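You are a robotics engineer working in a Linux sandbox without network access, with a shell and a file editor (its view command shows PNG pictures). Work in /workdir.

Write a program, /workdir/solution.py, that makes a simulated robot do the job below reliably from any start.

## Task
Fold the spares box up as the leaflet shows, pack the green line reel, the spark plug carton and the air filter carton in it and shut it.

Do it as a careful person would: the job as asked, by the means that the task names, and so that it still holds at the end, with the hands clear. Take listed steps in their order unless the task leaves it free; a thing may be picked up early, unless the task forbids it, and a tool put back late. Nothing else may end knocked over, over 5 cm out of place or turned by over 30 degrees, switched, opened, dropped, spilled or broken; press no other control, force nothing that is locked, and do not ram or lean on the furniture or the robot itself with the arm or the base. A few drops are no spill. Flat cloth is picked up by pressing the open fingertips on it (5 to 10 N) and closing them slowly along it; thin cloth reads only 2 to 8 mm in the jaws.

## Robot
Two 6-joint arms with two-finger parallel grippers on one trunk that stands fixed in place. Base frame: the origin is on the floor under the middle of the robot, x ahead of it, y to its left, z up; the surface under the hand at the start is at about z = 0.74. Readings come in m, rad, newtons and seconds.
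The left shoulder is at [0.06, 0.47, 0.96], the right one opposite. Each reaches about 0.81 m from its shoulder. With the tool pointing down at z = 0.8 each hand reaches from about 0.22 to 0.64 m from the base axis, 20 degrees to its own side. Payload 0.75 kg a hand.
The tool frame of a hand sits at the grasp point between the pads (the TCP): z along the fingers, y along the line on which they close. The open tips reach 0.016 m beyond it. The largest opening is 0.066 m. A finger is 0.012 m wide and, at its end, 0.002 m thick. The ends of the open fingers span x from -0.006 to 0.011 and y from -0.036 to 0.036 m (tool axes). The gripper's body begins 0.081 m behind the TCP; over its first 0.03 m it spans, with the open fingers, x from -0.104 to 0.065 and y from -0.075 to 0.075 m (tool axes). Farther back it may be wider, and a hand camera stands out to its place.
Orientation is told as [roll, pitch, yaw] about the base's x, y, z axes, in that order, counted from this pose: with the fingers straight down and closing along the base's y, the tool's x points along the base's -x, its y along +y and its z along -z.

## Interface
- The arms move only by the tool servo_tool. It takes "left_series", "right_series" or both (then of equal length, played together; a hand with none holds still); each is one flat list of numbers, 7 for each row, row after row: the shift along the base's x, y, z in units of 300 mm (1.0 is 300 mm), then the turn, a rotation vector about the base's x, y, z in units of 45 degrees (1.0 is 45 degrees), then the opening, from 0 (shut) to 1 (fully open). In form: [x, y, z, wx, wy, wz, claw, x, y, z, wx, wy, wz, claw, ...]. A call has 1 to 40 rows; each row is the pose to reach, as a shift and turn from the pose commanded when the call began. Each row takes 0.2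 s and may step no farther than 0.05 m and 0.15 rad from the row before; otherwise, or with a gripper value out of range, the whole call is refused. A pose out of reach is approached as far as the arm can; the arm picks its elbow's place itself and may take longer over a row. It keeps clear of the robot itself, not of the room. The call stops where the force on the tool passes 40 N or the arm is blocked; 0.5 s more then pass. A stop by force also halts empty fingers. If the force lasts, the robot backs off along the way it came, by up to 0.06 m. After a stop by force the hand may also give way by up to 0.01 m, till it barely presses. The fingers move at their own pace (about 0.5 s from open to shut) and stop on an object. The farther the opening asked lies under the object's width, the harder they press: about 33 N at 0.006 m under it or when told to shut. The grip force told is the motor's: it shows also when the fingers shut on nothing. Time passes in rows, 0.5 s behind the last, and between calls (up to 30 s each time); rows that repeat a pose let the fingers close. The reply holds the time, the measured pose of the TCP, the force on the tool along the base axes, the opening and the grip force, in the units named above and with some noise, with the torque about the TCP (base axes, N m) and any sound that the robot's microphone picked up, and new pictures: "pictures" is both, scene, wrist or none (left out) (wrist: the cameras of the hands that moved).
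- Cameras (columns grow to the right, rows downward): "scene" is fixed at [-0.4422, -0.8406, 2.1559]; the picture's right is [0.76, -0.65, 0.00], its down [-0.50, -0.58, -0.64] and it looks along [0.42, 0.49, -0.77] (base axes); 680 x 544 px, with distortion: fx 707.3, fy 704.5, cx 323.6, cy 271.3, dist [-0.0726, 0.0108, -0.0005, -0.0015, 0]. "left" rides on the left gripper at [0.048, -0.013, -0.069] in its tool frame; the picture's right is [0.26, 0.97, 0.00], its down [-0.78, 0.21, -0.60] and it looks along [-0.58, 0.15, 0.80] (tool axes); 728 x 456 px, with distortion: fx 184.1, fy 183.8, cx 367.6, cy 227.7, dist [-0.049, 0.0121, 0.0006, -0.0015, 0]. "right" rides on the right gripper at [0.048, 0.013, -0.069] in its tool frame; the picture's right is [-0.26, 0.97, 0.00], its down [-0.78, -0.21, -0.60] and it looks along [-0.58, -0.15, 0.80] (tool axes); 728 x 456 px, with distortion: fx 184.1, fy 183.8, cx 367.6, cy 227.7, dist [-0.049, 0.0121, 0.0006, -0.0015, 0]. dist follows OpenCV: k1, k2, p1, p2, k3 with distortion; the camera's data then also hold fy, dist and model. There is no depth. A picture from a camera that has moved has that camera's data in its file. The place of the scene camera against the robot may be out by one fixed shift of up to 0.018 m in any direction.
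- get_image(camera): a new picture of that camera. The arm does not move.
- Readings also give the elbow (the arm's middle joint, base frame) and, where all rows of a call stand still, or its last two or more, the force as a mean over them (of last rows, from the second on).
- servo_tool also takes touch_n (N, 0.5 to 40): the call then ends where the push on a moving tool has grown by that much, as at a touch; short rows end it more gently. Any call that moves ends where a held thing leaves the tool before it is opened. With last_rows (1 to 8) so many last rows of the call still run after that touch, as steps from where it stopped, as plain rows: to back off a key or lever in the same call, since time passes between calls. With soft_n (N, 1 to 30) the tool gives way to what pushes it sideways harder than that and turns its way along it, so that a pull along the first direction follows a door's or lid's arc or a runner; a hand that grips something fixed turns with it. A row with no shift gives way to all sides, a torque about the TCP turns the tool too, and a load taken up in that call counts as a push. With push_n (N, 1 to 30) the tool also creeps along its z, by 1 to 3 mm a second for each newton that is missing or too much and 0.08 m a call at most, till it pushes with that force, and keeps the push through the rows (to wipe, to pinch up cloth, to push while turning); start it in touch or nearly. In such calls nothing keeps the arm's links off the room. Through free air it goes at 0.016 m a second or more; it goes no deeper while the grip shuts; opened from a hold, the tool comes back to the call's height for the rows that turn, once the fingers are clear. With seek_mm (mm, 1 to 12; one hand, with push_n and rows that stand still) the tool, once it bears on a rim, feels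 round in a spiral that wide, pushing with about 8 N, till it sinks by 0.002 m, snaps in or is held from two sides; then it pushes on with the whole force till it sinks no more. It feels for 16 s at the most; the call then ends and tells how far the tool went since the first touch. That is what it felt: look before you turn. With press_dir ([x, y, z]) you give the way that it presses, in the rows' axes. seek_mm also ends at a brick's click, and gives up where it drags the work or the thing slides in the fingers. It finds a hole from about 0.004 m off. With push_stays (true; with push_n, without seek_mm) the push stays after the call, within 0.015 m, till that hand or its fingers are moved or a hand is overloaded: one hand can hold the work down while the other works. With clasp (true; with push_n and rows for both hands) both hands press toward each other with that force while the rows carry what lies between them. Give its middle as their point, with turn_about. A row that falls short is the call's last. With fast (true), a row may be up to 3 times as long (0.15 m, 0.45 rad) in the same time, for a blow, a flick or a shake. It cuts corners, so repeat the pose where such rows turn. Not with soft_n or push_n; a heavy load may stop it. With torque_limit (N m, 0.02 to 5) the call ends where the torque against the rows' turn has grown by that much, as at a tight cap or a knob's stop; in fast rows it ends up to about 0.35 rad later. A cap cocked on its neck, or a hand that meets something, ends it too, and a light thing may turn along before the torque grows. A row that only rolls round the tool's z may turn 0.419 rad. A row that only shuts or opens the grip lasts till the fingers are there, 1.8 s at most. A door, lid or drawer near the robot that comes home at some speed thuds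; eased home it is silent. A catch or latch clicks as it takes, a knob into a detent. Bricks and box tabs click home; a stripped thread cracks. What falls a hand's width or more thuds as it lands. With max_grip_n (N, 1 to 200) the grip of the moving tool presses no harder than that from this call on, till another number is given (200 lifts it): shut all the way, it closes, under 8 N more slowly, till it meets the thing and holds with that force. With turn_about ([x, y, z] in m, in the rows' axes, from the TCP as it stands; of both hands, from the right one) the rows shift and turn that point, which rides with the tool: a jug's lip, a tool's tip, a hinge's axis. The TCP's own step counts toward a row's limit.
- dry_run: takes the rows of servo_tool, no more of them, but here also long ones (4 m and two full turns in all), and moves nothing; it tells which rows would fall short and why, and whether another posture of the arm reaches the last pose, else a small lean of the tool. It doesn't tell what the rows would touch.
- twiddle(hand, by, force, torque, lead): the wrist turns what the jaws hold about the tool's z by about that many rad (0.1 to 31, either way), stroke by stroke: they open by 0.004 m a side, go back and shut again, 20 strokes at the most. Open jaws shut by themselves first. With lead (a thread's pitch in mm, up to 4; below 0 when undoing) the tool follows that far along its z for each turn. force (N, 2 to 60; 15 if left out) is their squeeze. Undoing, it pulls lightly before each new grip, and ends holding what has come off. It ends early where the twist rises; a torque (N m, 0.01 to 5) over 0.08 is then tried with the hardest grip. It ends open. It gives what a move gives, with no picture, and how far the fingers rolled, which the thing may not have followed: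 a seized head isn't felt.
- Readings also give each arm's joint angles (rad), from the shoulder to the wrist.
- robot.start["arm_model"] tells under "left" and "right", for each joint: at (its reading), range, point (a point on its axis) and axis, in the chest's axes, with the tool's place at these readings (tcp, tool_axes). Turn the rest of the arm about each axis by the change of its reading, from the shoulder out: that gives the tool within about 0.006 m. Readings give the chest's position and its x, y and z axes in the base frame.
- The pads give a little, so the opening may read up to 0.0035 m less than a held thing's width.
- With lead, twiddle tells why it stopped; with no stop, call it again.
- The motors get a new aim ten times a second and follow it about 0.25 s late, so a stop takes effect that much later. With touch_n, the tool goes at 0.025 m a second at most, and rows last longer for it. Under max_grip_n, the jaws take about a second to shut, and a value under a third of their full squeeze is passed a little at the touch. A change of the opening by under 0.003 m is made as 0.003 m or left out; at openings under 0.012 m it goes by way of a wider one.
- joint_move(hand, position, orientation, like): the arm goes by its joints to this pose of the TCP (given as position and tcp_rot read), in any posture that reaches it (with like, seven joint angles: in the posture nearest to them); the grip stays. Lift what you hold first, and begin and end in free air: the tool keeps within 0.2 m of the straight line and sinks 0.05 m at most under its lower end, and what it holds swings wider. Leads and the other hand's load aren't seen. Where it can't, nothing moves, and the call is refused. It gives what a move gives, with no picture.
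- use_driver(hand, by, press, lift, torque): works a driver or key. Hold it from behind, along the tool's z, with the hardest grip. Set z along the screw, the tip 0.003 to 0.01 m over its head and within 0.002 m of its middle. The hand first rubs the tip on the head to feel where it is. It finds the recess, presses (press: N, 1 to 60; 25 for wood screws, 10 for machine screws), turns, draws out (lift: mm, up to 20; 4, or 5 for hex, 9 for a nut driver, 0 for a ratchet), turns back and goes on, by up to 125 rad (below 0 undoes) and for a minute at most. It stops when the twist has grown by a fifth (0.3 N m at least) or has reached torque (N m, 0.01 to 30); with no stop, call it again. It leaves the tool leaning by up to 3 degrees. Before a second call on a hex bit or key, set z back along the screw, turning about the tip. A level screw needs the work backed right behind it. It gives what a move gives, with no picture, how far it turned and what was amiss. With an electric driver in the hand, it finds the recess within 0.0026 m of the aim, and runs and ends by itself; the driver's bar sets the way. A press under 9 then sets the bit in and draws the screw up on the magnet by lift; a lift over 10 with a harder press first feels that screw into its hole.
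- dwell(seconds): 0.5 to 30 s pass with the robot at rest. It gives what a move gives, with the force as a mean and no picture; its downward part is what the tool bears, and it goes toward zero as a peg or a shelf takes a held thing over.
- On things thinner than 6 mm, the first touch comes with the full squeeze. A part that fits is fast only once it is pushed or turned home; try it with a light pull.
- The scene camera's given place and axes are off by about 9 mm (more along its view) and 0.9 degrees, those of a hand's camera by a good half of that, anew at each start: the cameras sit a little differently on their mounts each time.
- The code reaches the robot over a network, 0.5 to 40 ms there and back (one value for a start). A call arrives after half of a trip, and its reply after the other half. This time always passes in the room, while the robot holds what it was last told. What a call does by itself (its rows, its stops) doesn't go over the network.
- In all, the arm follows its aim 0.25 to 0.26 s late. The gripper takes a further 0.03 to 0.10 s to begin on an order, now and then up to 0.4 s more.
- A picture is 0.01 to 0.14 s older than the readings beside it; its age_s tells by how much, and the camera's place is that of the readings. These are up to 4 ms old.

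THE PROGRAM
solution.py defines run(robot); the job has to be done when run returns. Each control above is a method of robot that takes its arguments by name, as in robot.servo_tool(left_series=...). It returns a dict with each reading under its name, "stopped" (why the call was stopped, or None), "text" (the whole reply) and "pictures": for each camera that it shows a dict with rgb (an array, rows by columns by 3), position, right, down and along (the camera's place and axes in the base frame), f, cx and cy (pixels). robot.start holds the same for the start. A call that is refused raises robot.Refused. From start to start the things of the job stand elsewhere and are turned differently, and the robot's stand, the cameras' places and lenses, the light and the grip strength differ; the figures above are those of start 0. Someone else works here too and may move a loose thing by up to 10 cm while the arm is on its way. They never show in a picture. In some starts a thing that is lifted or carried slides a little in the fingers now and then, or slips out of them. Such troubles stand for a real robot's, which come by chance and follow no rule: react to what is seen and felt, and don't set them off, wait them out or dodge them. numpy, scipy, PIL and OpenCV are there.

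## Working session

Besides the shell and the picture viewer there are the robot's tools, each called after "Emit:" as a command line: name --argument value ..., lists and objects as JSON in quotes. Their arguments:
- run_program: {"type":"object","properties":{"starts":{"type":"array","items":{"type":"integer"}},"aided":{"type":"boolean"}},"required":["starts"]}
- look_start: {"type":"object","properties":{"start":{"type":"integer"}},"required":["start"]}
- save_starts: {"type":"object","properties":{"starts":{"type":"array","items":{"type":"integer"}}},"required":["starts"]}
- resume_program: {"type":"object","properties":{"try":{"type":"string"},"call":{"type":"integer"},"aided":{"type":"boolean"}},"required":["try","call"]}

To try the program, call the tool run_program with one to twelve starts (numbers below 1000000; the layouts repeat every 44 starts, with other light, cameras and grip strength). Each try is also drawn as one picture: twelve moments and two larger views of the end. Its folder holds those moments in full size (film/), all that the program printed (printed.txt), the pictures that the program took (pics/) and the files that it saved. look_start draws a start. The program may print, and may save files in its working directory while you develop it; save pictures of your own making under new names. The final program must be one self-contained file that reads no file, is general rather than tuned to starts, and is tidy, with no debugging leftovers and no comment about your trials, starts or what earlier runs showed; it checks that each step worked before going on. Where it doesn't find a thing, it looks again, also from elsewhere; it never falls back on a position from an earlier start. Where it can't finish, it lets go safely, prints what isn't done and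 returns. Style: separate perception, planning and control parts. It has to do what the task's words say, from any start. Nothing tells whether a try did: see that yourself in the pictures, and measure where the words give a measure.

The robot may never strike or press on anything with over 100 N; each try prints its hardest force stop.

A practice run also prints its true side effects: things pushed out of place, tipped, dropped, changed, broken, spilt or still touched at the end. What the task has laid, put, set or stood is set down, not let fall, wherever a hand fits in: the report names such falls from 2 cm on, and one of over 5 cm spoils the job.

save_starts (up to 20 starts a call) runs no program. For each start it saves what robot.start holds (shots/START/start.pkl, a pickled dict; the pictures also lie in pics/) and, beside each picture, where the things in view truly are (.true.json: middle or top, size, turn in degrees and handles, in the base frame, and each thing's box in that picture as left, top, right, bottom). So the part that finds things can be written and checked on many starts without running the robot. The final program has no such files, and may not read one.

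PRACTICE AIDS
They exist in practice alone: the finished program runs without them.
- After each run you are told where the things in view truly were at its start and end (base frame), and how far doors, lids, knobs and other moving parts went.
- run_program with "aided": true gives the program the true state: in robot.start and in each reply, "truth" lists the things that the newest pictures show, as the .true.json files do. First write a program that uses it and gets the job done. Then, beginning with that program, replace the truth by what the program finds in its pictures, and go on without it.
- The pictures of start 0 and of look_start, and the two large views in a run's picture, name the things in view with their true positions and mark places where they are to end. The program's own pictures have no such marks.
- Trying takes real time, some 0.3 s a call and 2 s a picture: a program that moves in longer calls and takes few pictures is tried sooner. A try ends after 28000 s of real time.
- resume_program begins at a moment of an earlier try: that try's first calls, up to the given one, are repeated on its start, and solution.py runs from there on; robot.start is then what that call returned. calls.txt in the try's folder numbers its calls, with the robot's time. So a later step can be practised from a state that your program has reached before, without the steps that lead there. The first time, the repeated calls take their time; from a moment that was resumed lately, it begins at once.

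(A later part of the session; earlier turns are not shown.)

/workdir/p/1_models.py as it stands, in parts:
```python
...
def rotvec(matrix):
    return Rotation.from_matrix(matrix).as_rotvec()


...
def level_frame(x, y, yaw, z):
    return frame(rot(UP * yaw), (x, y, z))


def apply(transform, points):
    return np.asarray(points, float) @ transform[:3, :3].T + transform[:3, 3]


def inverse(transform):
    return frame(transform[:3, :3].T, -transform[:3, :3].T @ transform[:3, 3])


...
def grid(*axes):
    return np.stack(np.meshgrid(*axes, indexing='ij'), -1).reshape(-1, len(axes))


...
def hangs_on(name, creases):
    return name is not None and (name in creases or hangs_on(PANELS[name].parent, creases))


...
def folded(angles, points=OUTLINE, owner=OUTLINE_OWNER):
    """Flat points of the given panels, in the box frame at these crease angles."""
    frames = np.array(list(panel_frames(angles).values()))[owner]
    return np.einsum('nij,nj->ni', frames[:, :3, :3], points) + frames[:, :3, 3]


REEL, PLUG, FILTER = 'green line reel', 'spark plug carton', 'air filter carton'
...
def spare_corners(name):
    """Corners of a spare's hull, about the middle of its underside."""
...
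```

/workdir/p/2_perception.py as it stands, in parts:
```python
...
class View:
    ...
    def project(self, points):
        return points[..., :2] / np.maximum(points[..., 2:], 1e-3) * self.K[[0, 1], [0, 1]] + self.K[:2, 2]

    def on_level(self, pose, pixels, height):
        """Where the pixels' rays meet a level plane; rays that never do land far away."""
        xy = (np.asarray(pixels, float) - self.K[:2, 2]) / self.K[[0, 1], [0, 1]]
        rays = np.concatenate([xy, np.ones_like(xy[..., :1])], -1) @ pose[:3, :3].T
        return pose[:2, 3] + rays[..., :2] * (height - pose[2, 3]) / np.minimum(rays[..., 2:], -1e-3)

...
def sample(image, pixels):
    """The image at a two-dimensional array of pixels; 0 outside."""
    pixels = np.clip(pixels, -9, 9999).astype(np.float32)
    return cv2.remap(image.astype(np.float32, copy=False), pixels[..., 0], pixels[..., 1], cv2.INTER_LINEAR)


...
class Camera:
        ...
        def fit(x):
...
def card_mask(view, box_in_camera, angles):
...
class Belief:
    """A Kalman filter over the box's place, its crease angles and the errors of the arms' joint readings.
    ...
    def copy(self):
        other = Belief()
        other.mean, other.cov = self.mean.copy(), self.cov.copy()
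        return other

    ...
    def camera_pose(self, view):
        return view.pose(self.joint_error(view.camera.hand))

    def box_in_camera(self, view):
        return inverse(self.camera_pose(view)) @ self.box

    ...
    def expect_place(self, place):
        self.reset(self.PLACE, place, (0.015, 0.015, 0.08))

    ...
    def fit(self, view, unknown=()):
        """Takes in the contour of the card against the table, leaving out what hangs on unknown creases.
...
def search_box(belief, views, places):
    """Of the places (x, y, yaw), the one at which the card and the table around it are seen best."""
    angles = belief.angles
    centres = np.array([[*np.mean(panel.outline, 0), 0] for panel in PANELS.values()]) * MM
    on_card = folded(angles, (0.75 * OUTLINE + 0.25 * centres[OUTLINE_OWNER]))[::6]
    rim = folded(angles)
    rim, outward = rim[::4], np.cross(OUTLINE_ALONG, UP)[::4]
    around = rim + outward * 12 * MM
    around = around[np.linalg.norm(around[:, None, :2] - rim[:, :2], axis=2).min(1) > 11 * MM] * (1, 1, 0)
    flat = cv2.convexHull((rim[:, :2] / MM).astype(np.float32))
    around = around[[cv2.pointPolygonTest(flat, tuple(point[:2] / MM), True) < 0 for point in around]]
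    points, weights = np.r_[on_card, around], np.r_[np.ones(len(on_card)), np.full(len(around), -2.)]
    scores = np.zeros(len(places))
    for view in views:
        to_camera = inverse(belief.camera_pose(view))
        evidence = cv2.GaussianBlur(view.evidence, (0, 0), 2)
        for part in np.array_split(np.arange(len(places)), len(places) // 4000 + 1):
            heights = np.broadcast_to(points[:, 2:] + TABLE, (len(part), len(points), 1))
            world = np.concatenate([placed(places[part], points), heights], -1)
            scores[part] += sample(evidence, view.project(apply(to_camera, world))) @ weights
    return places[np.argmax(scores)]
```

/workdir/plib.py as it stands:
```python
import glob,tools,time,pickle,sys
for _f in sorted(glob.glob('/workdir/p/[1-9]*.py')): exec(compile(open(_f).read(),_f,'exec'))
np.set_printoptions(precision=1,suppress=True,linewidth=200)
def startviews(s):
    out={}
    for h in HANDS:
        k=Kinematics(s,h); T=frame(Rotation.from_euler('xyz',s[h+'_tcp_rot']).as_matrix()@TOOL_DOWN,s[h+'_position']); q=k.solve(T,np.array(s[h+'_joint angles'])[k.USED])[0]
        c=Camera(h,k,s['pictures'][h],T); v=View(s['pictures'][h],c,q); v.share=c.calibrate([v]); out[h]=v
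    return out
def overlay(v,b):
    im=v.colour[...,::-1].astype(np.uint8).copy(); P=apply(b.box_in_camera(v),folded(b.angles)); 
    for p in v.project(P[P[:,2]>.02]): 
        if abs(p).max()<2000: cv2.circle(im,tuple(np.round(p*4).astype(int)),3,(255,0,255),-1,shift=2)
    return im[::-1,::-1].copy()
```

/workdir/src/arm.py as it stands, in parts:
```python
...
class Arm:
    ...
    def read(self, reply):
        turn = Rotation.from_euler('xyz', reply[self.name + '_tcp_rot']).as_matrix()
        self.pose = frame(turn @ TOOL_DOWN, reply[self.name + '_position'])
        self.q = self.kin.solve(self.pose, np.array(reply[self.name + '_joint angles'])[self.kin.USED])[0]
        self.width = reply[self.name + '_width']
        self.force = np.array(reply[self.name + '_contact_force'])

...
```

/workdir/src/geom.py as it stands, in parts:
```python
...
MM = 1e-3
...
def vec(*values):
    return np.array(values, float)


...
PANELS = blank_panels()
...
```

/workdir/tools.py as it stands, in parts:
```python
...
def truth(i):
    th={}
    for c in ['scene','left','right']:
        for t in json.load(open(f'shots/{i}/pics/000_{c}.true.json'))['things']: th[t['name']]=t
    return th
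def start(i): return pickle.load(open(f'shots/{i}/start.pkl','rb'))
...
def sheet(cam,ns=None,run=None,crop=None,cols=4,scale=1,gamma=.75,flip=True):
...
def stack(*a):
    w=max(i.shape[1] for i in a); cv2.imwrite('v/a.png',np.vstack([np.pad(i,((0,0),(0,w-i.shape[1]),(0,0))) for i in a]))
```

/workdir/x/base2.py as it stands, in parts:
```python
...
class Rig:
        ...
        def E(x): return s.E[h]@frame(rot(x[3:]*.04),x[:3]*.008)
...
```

```bash
cd /workdir; python3 - <<'E'
s=open('p/2_perception.py').read()
s=s.replace('''    """Of the places (x, y, yaw), the one at which the card and the table around it are seen best."""''','''    """Of the places (x, y, yaw), a few distinct ones at which the card and the table around it are seen best."""''')
s=s.replace('''    return places[np.argmax(scores)]
''','''    best = []
    for _ in range(6):
        best.append(places[np.argmax(scores)])
        apart = places - best[-1]
        scores[(np.hypot(apart[:, 0], apart[:, 1]) < 0.04) & (np.cos(apart[:, 2]) > cos(20))] = -np.inf
    return best


def locate_box(belief, views, places):
    """The belief with the box where its contour fits best, and the number of contour points that agree."""
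    results = []
    for place in search_box(belief, views, places):
        trial = belief.copy()
        trial.expect_place(place)
        results.append((trial, sum(trial.fit(view) for view in views)))
    return max(results, key=lambda result: result[1])


def cut_edge_strength(view):
    """Contrast within the card: high on its cut edges, and not a number where there is no card."""
    light = np.log(view.light + 15)
    slope = np.hypot(*(cv2.Sobel(light, cv2.CV_32F, k, 1 - k) / 8 for k in (0, 1)))
    robot = cv2.morphologyEx((view.evidence == 0).astype(np.uint8), cv2.MORPH_OPEN, np.ones((7, 7)))
    return np.where(cv2.dilate(robot, np.ones((7, 7))) > 0, np.nan, cv2.GaussianBlur(np.minimum(slope, 0.12), (0, 0), 1))


def choose_angles(belief, views, options, table):
    """Of several sets of crease angles, the one that explains the pictures best."""
    moving = np.array([hangs_on(name, options[0]) for name in PANELS])[OUTLINE_OWNER]
    scores = np.zeros(len(options))
    for view in views:
        box, strength = belief.box_in_camera(view), cut_edge_strength(view)
        pixels = np.stack(np.meshgrid(*(np.arange(n) for n in view.size[::-1])), -1)
        over_table = table.rim_distance(view.on_level(belief.camera_pose(view), pixels, TABLE)) > 0.01
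        evidence = view.evidence * (over_table | view.table)
        pixel_area = (np.linalg.norm(apply(box, folded(belief.angles)[moving].mean(0))) / view.K[0, 0] / MM) ** 2
        for k, option in enumerate(options):
            angles = {**belief.angles, **option}
            edges = view.project(apply(box, folded(angles)[moving]))
            edges = sample(strength, edges[None, view.inside(edges)])[0] if view.inside(edges).any() else []
            scores[k] += evidence[card_mask(view, box, angles) > 0].sum() * pixel_area
            scores[k] += EDGE_WORTH * np.nansum(np.subtract(edges, 0.03))
    return options[np.argmax(scores)]


EDGE_WORTH = 150


class TableMap:
    """Where the table is, and where other things stand on it."""

    CELL, CORNER, SHAPE = 0.004, vec(0.1, -0.66), (170, 300)

    def __init__(self, belief, views):
        cells = self.CORNER + grid(*(np.arange(n) for n in self.SHAPE)).reshape(*self.SHAPE, 2) * self.CELL
        points = np.dstack([cells, np.full(self.SHAPE, TABLE)])
        green = np.zeros(self.SHAPE, bool)
        for view in views:
            green |= sample(view.table, view.project(apply(inverse(belief.camera_pose(view)), points))) > 0.9
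        free = cv2.morphologyEx(green.astype(np.uint8), cv2.MORPH_OPEN, np.ones((3, 3)))
        self.draw(free, apply(belief.box, folded(belief.angles)), 3)
        _, labels, stats, _ = cv2.connectedComponentsWithStats(free)
        self.free = (labels == 1 + np.argmax(stats[1:, cv2.CC_STAT_AREA])).astype(np.uint8)
        self.top = cv2.fillConvexPoly(np.zeros_like(free), cv2.convexHull(cv2.findNonZero(self.free)), 1)
        self.to_rim = self.signed_distance(self.top)
        self.update_obstacles()

    def draw(self, image, points, margin):
        hull = cv2.convexHull(np.round((points[:, :2] - self.CORNER) / self.CELL).astype(np.int32)[:, ::-1].copy())
        cv2.fillConvexPoly(image, hull, 1)
        cv2.polylines(image, [hull], True, 1, 2 * margin)

    def signed_distance(self, mask):
        inside, outside = (cv2.distanceTransform(m.astype(np.uint8), cv2.DIST_L2, 5) for m in (mask > 0, mask == 0))
        return np.minimum(inside - outside, 99) * self.CELL

    def update_obstacles(self):
        taken = cv2.morphologyEx(self.top - self.free * self.top, cv2.MORPH_OPEN, np.ones((5, 5)))
        self.to_obstacle = self.signed_distance(taken == 0)

    def discount(self, spares):
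        """The spares are kept track of by themselves, so they are no obstacles of the map."""
        for name, place in spares.items():
            self.draw(self.free, apply(place, spare_corners(name)), 7)
        self.update_obstacles()

    def look_up(self, distances, points):
        cell = np.clip(np.round((points[..., :2] - self.CORNER) / self.CELL), 0, vec(*self.SHAPE) - 1).astype(int)
        return distances[cell[..., 0], cell[..., 1]]

    def rim_distance(self, points):
        return self.look_up(self.to_rim, points)

    def obstacle_distance(self, points):
        return self.look_up(self.to_obstacle, points)


def spare_mask(view, name):
    red, blue = view.red - view.camera.table_tint[0], view.blue - view.camera.table_tint[1]
    return (view.light > 40) & {REEL: (red < -0.15) & (blue < -0.17),
                                PLUG: (blue > 0.33) & (red < 0.1),
                                FILTER: (red > 0.62) & (blue - red > -1.15) & (blue > -0.2)}[name]


def find_spare(view, pose, name, table, floor=TABLE):
    """The spare's frame and how badly its shape fits (m), or None. Pose is the camera's."""
    corners, to_camera = spare_corners(name), inverse(pose)
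    directions = np.c_[cos(np.arange(0, 360, 15)), sin(np.arange(0, 360, 15))]
    mask = cv2.morphologyEx(spare_mask(view, name).astype(np.uint8), cv2.MORPH_OPEN, np.ones((2, 2)), anchor=(0, 0))
    count, labels = cv2.connectedComponents(cv2.dilate(mask, np.ones((9, 9))))
    results = []
    for label in range(1, count):
        pixels = np.argwhere((labels == label) & (mask > 0))[:, ::-1]
        middle = view.on_level(pose, pixels.mean(0), floor + 0.012)
        if len(pixels) < 25 or table.rim_distance(middle) < 0 or not view.inside(pixels, 2).all():
            continue
        extent = (pixels @ directions.T).max(0) + 0.5
        scale = apply(to_camera, vec(*middle, floor))[2] / view.K[0, 0]

        def misfit(x):
            seen = view.project(apply(to_camera @ level_frame(*x, floor), corners))
            return ((seen @ directions.T).max(0) - extent) * scale

        fits = [least_squares(misfit, (*middle, yaw), loss='soft_l1', f_scale=MM, x_scale=(MM, MM, 0.03))
                for yaw in (np.arange(4) * np.pi / 4 if name != REEL else [0])]
        best = min(fits, key=lambda fit: fit.cost)
        results.append((level_frame(*best.x, floor), float(np.sqrt(np.mean(best.fun ** 2)))))
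    return min(results, key=lambda result: result[1], default=None)
''')
open('p/2_perception.py','w').write(s)
E
cat > t18.py <<'E'
exec(open('plib.py').read())
for i in map(int,sys.argv[1:]):
    s=tools.start(i); V=startviews(s); b=Belief(); t=time.time(); vs=[V['right'],V['left']]
    b,n=locate_box(b,vs,grid(np.arange(.26,.58,.015),np.arange(-.36,.1,.015),np.radians(np.arange(-180,180,7.5)))); T=tools.truth(i)
    B=T['spares box']; e=np.r_[(b.place[:2]-B['centre'][:2])*1000,(np.degrees(b.place[2])-B['yaw']+360)%360-180]
    M=TableMap(b,vs); o=[]; S={}
    for name in SIZES:
        r=find_spare(V['left'],b.camera_pose(V['left']),name,M)
        if r is None or name not in T: o.append('-'); continue
        S[name]=r[0]; o.append('%s %.0f (%.1f)'%(np.round((r[0][:2,3]-T[name]['centre'][:2])*1000),0 if name==REEL else (np.degrees(rotvec(r[0][:3,:3])[2])-T[name]['yaw']+90)%180-90,r[1]*1000))
    M.discount(S); pickle.dump((b,M,S),open('/tmp/map%d.pkl'%i,'wb'))
    print(i,np.round(e),n,' | '.join(o))
E
python3 t18.py $(seq 0 21) > /tmp/o1 2>&1 & python3 t18.py $(seq 22 43) > /tmp/o2 2>&1; wait; cat /tmp/o1 /tmp/o2
cat > t19.py <<'E'
exec(open('plib.py').read())
ims=[]
for i in range(44):
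    b,M,S=pickle.load(open('/tmp/map%d.pkl'%i,'rb')); im=np.zeros((*M.SHAPE,3),np.uint8); im[M.top>0]=(90,140,90); im[M.to_obstacle<=0]=(255,255,255)
    for P,c in [(apply(b.box,folded(b.angles)),(120,190,230))]+[(apply(T,spare_corners(n)),(0,0,255)) for n,T in S.items()]:
        q=np.round((P[:,:2]-M.CORNER)/M.CELL).astype(int); im[q[:,0],q[:,1]]=c
    im[25,::4]=im[100,::4]=(255,0,0); im[::4,165]=(255,0,0)
    im=im[::-1,::-1].copy(); cv2.putText(im,str(i),(4,20),0,.7,(0,0,255),2); ims.append(im)
cv2.imwrite('v/a.png',tools.grid(ims,6,.9))
E
python3 t19.py
```

```text
0 [7. 3. 2.] 361 - | [-7.  1.] 1 (0.6) | [-5.  6.] 3 (6.5)
1 [ 3. -5.  2.] 320 [-11.  -9.] 0 (1.1) | [-12.  -4.] 2 (1.4) | [-6.  6.] -83 (9.8)
2 [-1. -2. -3.] 401 [16.  3.] 0 (1.7) | [20. -3.] -3 (1.8) | [ 16. -11.] 69 (5.8)
3 [2. 1. 1.] 389 [-6. -4.] 0 (1.1) | [-6. -2.] 2 (1.5) | [-8. -2.] -0 (2.1)
4 [-0.  2. -2.] 407 [7. 3.] 0 (1.4) | [9. 1.] -1 (0.9) | [ 8. -3.] -2 (1.9)
5 [ 5.  5. -0.] 426 [6. 3.] 0 (1.6) | [8. 1.] -0 (2.3) | [7. 1.] -5 (3.1)
6 [  4. -10.   1.] 329 [ -3. -14.] 0 (1.1) | [ -4. -13.] 4 (1.8) | [ -4. -11.] -1 (2.7)
7 [ 6.  5. -0.] 332 [5. 4.] 0 (0.9) | [7. 3.] 1 (3.3) | [10.  5.] 19 (5.8)
8 [12.  3. -0.] 335 [ 8. -1.] 0 (1.0) | [11.  0.] 1 (1.3) | [15.  2.] 3 (2.5)
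9 [1. 2. 0.] 338 [-3. -4.] 0 (0.8) | [-5. -4.] 1 (2.2) | [-1. -3.] -1 (4.4)
10 [-0.  8.  0.] 419 [-8.  6.] 0 (1.7) | [-6.  5.] 2 (0.8) | [-5.  7.] -1 (1.5)
11 [-3.  1. -1.] 438 [-3. -1.] 0 (1.1) | [-3. -3.] 2 (1.8) | [-3. -2.] 2 (3.5)
12 [ 1. -5.  1.] 380 [-3. -8.] 0 (0.5) | [-3. -4.] -0 (6.1) | [ 9. 20.] 55 (25.9)
13 [0. 4. 0.] 372 - | [-2.  3.] 0 (1.1) | [-2.  6.] -82 (7.3)
14 [-4.  3. -2.] 221 - | - | -
15 [4. 6. 2.] 323 [-8.  1.] 0 (0.7) | [-9.  5.] -5 (5.1) | [-11.  10.] -72 (7.7)
16 [ 9.  3. -1.] 424 [10. -0.] 0 (0.9) | [12.  6.] 18 (17.5) | [15.  4.] -75 (14.4)
17 [ 5.  2. -0.] 341 [ 2. -0.] 0 (0.5) | [ 4. -0.] -1 (2.1) | [ 8. -3.] -12 (3.8)
18 [-4. -4. -1.] 460 [ 2. -5.] 0 (1.6) | [ 3. -7.] -1 (2.1) | [  4. -10.] 2 (3.0)
19 [-3.  6. -0.] 380 - | [-1.  4.] 1 (3.3) | [-2.  3.] -1 (2.2)
20 [ 1. -5. -0.] 432 [ 0. -8.] 0 (0.9) | [ 1. -8.] -0 (1.9) | [ 4. -9.] -8 (3.4)
21 [ 7. 13.  2.] 377 [-3.  3.] 0 (1.0) | [-3.  7.] 3 (3.5) | [-3. 11.] 4 (4.1)
22 [ 3. -1.  0.] 374 [-1. -4.] 0 (0.7) | [-2. -4.] 2 (1.4) | [ 0. -4.] -3 (3.0)
23 [8. 5. 2.] 415 [-2. -1.] 0 (1.0) | [-0.  0.] 2 (2.0) | [2. 3.] -9 (2.6)
24 [-2. -2.  0.] 361 [-4. -2.] 0 (0.4) | [-3. -2.] -1 (2.4) | [-2. -4.] -10 (4.1)
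25 [9. 0. 1.] 454 [ 2. -5.] 0 (0.3) | [ 3. -3.] 1 (6.7) | [3. 5.] -48 (7.0)
26 [ 2. 10. -2.] 442 [11. 10.] 0 (1.3) | [12.  8.] -1 (1.1) | [12.  6.] -2 (1.9)
27 [ 9. -3.  0.] 425 [ 6. -7.] 0 (0.9) | [ 6. -6.] 1 (1.9) | [5. 4.] 59 (8.7)
28 [-3. -1. -2.] 370 - | [ 8. -4.] -1 (0.9) | [22. 16.] 89 (24.8)
29 [-2.  1. -1.] 422 [ 2. -1.] 0 (1.4) | [ 3. -3.] -1 (1.3) | [ 1. -4.] -4 (2.8)
30 [10.  5.  1.] 393 - | [-3.  2.] 2 (1.1) | [-2. 17.] 59 (12.3)
31 [-2.  4. -0.] 381 [-5.  2.] 0 (0.5) | [-4.  5.] 0 (7.1) | -
32 [ 7. -8.  2.] 427 [ -4. -14.] 0 (1.3) | [ -3. -11.] 3 (1.8) | [-4. -3.] -62 (7.5)
33 [-6. -2. -0.] 400 [-6. -4.] 0 (1.4) | [-4. -5.] -0 (1.4) | [-1. -6.] -4 (2.3)
34 [ 6.  9. -1.] 377 - | [6. 7.] 0 (0.6) | [7. 6.] -1 (1.9)
35 [ 4. -3. -1.] 411 [ 9. -3.] 0 (1.1) | [12. -7.] -4 (2.3) | [14. -8.] -3 (5.0)
36 [-1.  1. -1.] 384 [ 0. -2.] 0 (0.5) | [ 0. -2.] -0 (6.5) | [4. 7.] 73 (16.0)
37 [ 6. -2.  2.] 423 [ -6. -10.] 0 (0.5) | [-9.  1.] -22 (8.5) | [-6. -5.] -9 (4.1)
38 [ 1. -0.  0.] 345 [-4. -4.] 0 (0.9) | [-4. -4.] 1 (2.1) | [-4. -3.] 1 (3.8)
39 [ 3. -2. -1.] 401 - | [ 4. -5.] 2 (2.0) | [ 6. 19.] 61 (19.0)
40 [ 2.  0. -2.] 386 [10.  1.] 0 (1.1) | [12. -4.] -1 (1.9) | [ 9. -4.] -28 (4.6)
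41 [-9.  5. -1.] 321 - | [-4.  3.] 1 (1.4) | [-3. -1.] 2 (6.3)
42 [ 1. -8. -2.] 470 [ 4. -8.] 0 (0.5) | [7. 2.] -2 (9.4) | [  5. -13.] -1 (2.9)
43 [-1. 16. -1.] 335 [10. 10.] 0 (0.7) | [7. 9.] -0 (2.3) | [12. -8.] 59 (16.0)
```

View /workdir/v/a.png

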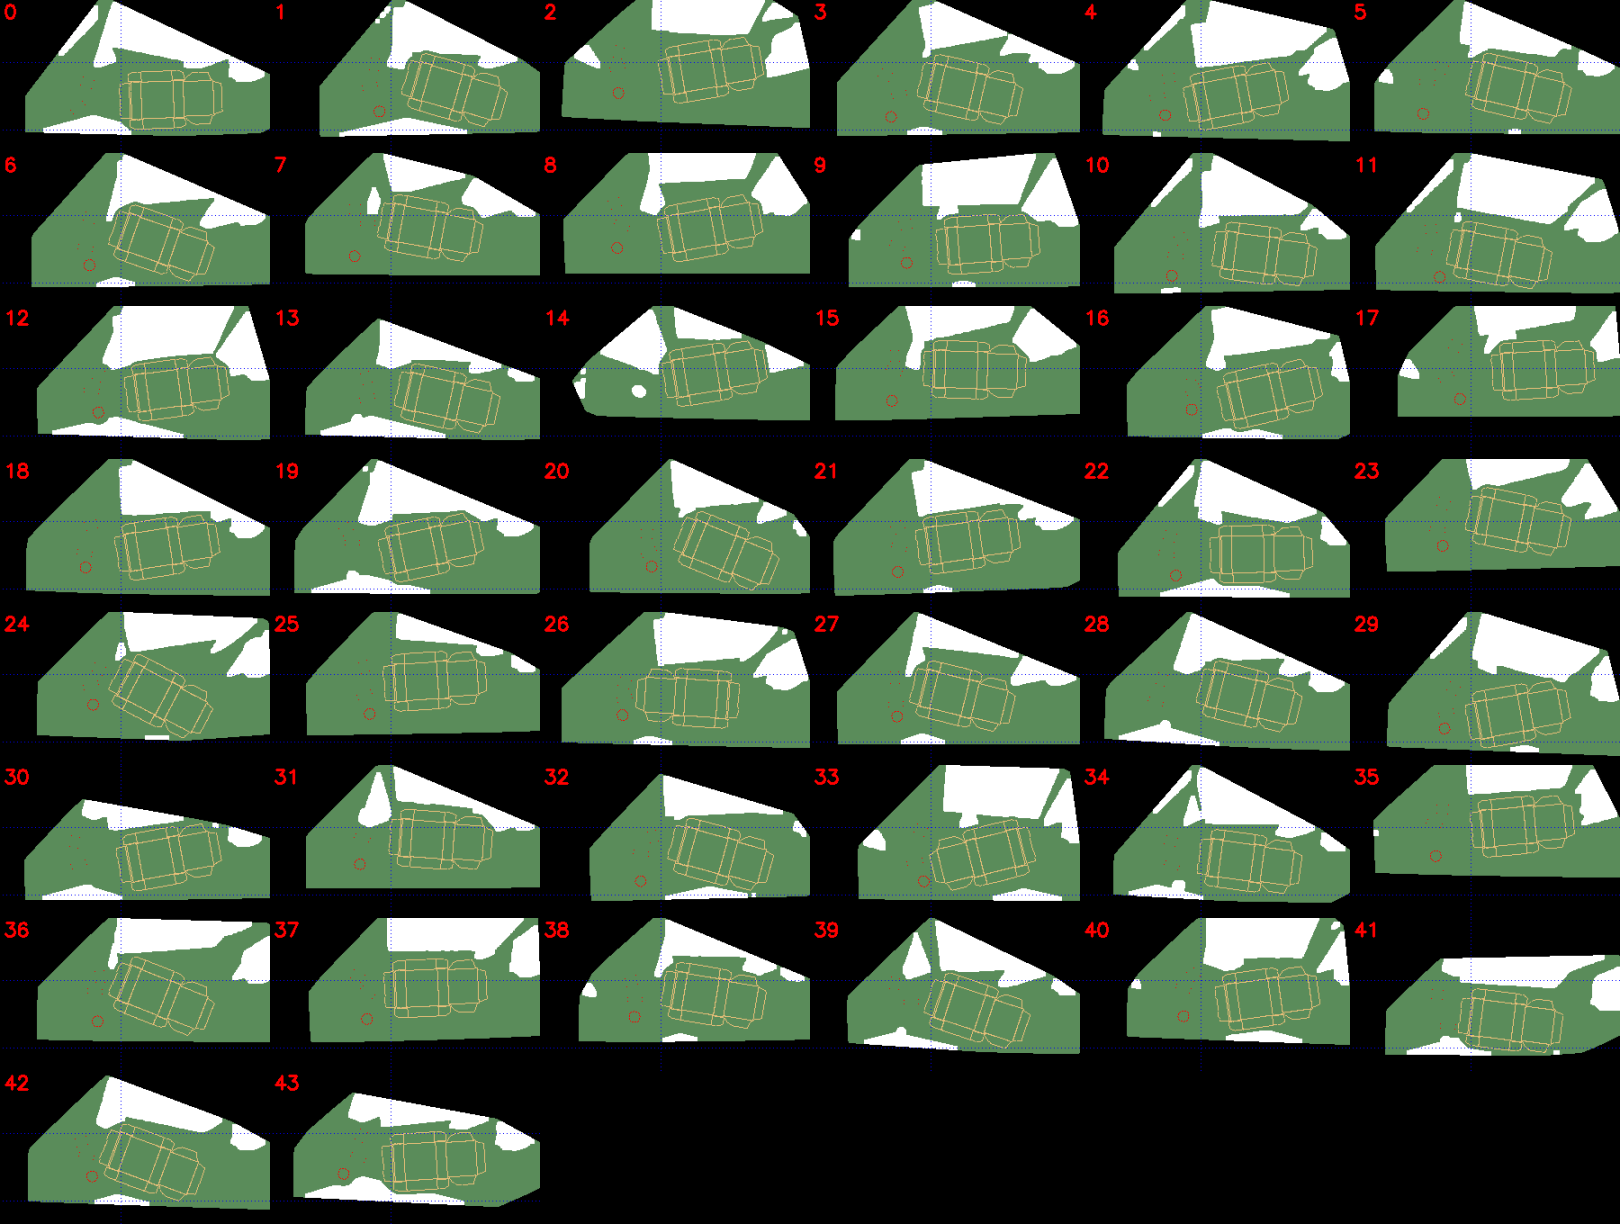

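```bash
cd /workdir
cat > t20.py <<'E'
exec(open('plib.py').read())
ims=[]
for i in map(int,sys.argv[1:]):
    v=startviews(tools.start(i))['left']; b,M,S=pickle.load(open('/tmp/map%d.pkl'%i,'rb')); T=tools.truth(i)
    for n in (FILTER,PLUG):
        c=v.project(apply(inverse(b.camera_pose(v)),T[n]['centre'])).astype(int); sl=np.s_[c[1]-30:c[1]+30,c[0]-35:c[0]+35]
        im=v.colour[sl][...,::-1].astype(np.uint8); m=spare_mask(v,n)[sl]; ims+=[im,(m*255).astype(np.uint8)]
        sel=(v.red[sl]-v.camera.table_tint[0]>.35) if n==FILTER else (v.blue[sl]-v.camera.table_tint[1]>.25)
        print(i,n[:5],np.round(100*np.percentile(v.red[sl][sel]-v.camera.table_tint[0],[10,50,90])),np.round(100*np.percentile(v.blue[sl][sel]-v.camera.table_tint[1],[10,50,90])))
cv2.imwrite('v/a.png',tools.grid(ims,8,2.6))
E
python3 t20.py 1 12 28 36 16 42
```

```text
1 air f [ 40.  62. 103.] [-6.  8. 14.]
1 spark [-23.  -4.   4.] [34. 44. 63.]
12 air f [37. 48. 68.] [ 1.  8. 12.]
12 spark [-18.  -4.   7.] [27. 38. 56.]
28 air f [37. 48. 65.] [ 3. 11. 15.]
28 spark [-31. -10.   1.] [37. 47. 63.]
36 air f [36. 41. 71.] [-9. -2.  8.]
36 spark [-30.  -9.   4.] [26. 36. 57.]
16 air f [38. 51. 75.] [-1. 10. 14.]
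16 spark [-9.  6. 13.] [26. 33. 48.]
42 air f [49. 71. 92.] [-2.  4.  8.]
42 spark [-14.   3.  11.] [27. 33. 48.]
```

View /workdir/v/a.png

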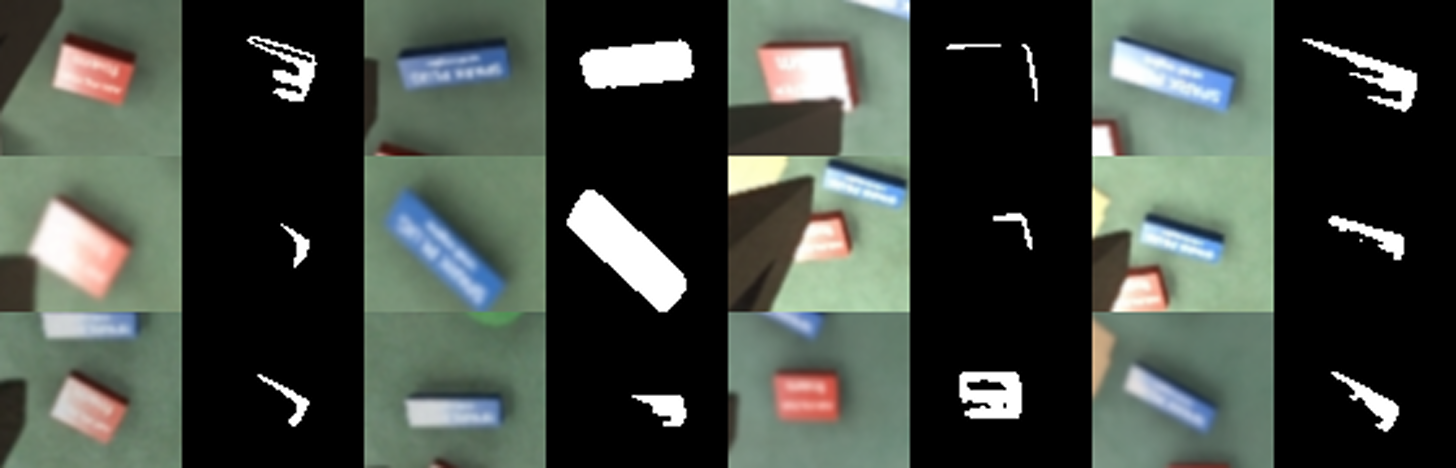

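```bash
cd /workdir; python3 - <<'E'
s=open('p/2_perception.py').read()
a=s.index('def spare_mask'); b=s.index('def find_spare')
s=s[:a]+'''def spare_blobs(view, name):
    """The pixels of each patch in the spare's colour, with the print and glare that belong to it."""
    red, blue = view.red - view.camera.table_tint[0], view.blue - view.camera.table_tint[1]
    pale = (view.light > 110) & (red > 0.06) & (blue > np.minimum(0.07, -0.04 - view.camera.table_tint[1]))
    surely, likely = {REEL: ((red < -0.2) & (blue < -0.2), (red < -0.12) & (blue < -0.12)),
                      PLUG: ((blue > 0.33) & (red < 0.1), (blue > 0.22) & (red < 0.2) | pale & (red < 0.3)),
                      FILTER: ((red > 0.55) & (blue > -0.1), (red > 0.4) & (blue > -0.12) | pale & (blue < 0.25))}[name]
    mask = cv2.morphologyEx(((surely | likely) & (view.light > 45)).astype(np.uint8), cv2.MORPH_OPEN, np.ones((3, 3)))
    labels = cv2.connectedComponents(cv2.dilate(mask, np.ones((3, 3))))[1] * mask
    seeds = np.bincount(labels[surely], minlength=1)
    return [np.argwhere(labels == label)[:, ::-1] for label in np.flatnonzero(seeds >= 12) if label]


'''+s[b:]
s=s.replace('''    mask = cv2.morphologyEx(spare_mask(view, name).astype(np.uint8), cv2.MORPH_OPEN, np.ones((2, 2)), anchor=(0, 0))
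    count, labels = cv2.connectedComponents(cv2.dilate(mask, np.ones((9, 9))))
    results = []
    for label in range(1, count):
        pixels = np.argwhere((labels == label) & (mask > 0))[:, ::-1]
''','''    results = []
    for pixels in spare_blobs(view, name):
''').replace("len(pixels) < 25 or","len(pixels) < 60 or")
open('p/2_perception.py','w').write(s)
E
cat > t20.py <<'E'
exec(open('plib.py').read())
ims=[]; E={n:[] for n in SIZES}
for i in range(44):
    v=startviews(tools.start(i))['left']; b,M,S=pickle.load(open('/tmp/map%d.pkl'%i,'rb')); T=tools.truth(i); P=b.camera_pose(v)
    for n in SIZES:
        r=find_spare(v,P,n,M)
        if n not in T: continue
        if r: E[n].append((r[1]*1000,abs((np.degrees(rotvec(r[0][:3,:3])[2])-T[n]['yaw']+90)%180-90)))
        if r is None or r[1]>.003:
            c=v.project(apply(inverse(P),T[n]['centre'])).astype(int)
            if not v.inside(c,36): continue
            im=v.colour[...,::-1].astype(np.uint8).copy()
            for p in spare_blobs(v,n): cv2.polylines(im,[cv2.convexHull(p.astype(np.int32).copy())],True,(255,0,255))
            im=im[c[1]-30:c[1]+30,c[0]-35:c[0]+35].copy(); cv2.putText(im,'%d %.0f'%(i,r[1]*1000 if r else -1),(2,10),0,.35,(0,0,255)); ims.append(im)
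for n in E: print(n,np.percentile(E[n],[50,80],axis=0).T)
cv2.imwrite('v/a.png',tools.grid(ims,8,2.4))
E
python3 t20.py
```

```text
green line reel [[ 1.8  2.2]
 [66.6 80.5]]
spark plug carton [[1.  1.3]
 [1.1 2.4]]
air filter carton [[1.4 2.3]
 [1.9 3. ]]
```

View /workdir/v/a.png

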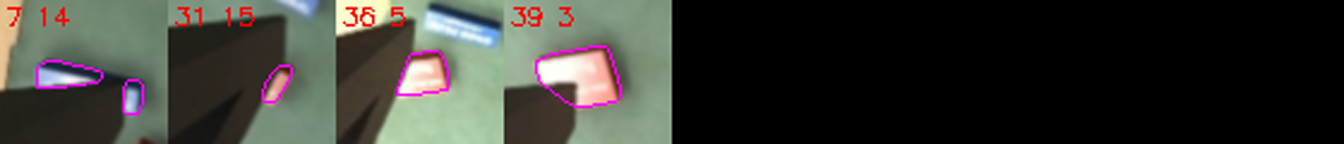

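```bash
cd /workdir; df -h /workdir | tail -1; du -sh runs; python3 -c "
import tools,json
for i in (0,1,10,22,29,41):
    print(i,{k:v for k,v in tools.truth(i)['spares box leaflet'].items() if k not in('box','name')})
"; cat t11.py | head -30; python3 -c "
import tools
a=tools.sheet('left',[13],run='runs/048_start8',cols=3,scale=1,gamma=1)
import cv2
b=cv2.imread('shots/4/pics/000_scene.png')
cv2.imwrite('v/a.png',tools.grid([b],1))"
```

```text
/dev/vda        252G  3.2G   78G   4% /
1.6G	runs
0 {'centre': [0.616, -0.183, 0.873], 'size': [0.42, 0.193, 0.265], 'yaw': -103.0, 'tilt': 0, 'foot_top_z': [0.74, 1.005]}
1 {'centre': [0.636, -0.227, 0.873], 'size': [0.42, 0.193, 0.265], 'yaw': -95.0, 'tilt': 0, 'foot_top_z': [0.74, 1.005]}
10 {'centre': [0.598, -0.23, 0.873], 'size': [0.42, 0.193, 0.265], 'yaw': -90.0, 'tilt': 0, 'foot_top_z': [0.74, 1.005]}
22 {'centre': [0.623, -0.196, 0.873], 'size': [0.42, 0.193, 0.265], 'yaw': -101.0, 'tilt': 0, 'foot_top_z': [0.74, 1.005]}
29 {'centre': [0.615, -0.228, 0.873], 'size': [0.42, 0.193, 0.265], 'yaw': -104.0, 'tilt': 0, 'foot_top_z': [0.74, 1.005]}
41 {'centre': [0.587, -0.162, 0.873], 'size': [0.42, 0.193, 0.265], 'yaw': -92.0, 'tilt': 0, 'foot_top_z': [0.74, 1.005]}
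from tools import *
import sys
ims=[]
for i in map(int,sys.argv[1:]):
    s=start(i); xs=np.arange(.85,.10,-.005); ys=np.arange(.7,-.75,-.005)
    P=np.stack([*np.meshgrid(xs,ys,indexing='ij'),np.full((len(xs),len(ys)),.741)],-1)
    out=np.zeros((*P.shape[:2],3),np.uint8)
    for c in('scene','left','right'):
        p=s['pictures'][c]; q=project(p,P).astype(np.float32); im=cv2.remap(p['rgb'][...,::-1],q[...,0],q[...,1],cv2.INTER_LINEAR)
        d=(P-np.array(p['position'])); front=(d@np.array(p['along'])/np.linalg.norm(d,axis=-1)>.4)
        m=(im.max(-1)>70)&front&((out.max(-1)<70)|((P[...,1]>.0)&(c=='left'))|((P[...,1]<.0)&(c=='right')))
        out[m]=im[m]
    for x in(.2,.5): cv2.line(out,(0,int((.85-x)/.005)),(500,int((.85-x)/.005)),(255,0,0),1)
    for y in(0,.4): cv2.line(out,(int((.7-y)/.005),0),(int((.7-y)/.005),300),(255,0,0),1)
    cv2.putText(out,str(i),(4,20),0,.6,(0,0,255),2); ims.append(out)
cv2.imwrite('v/a.png',grid(ims,6,1))
```

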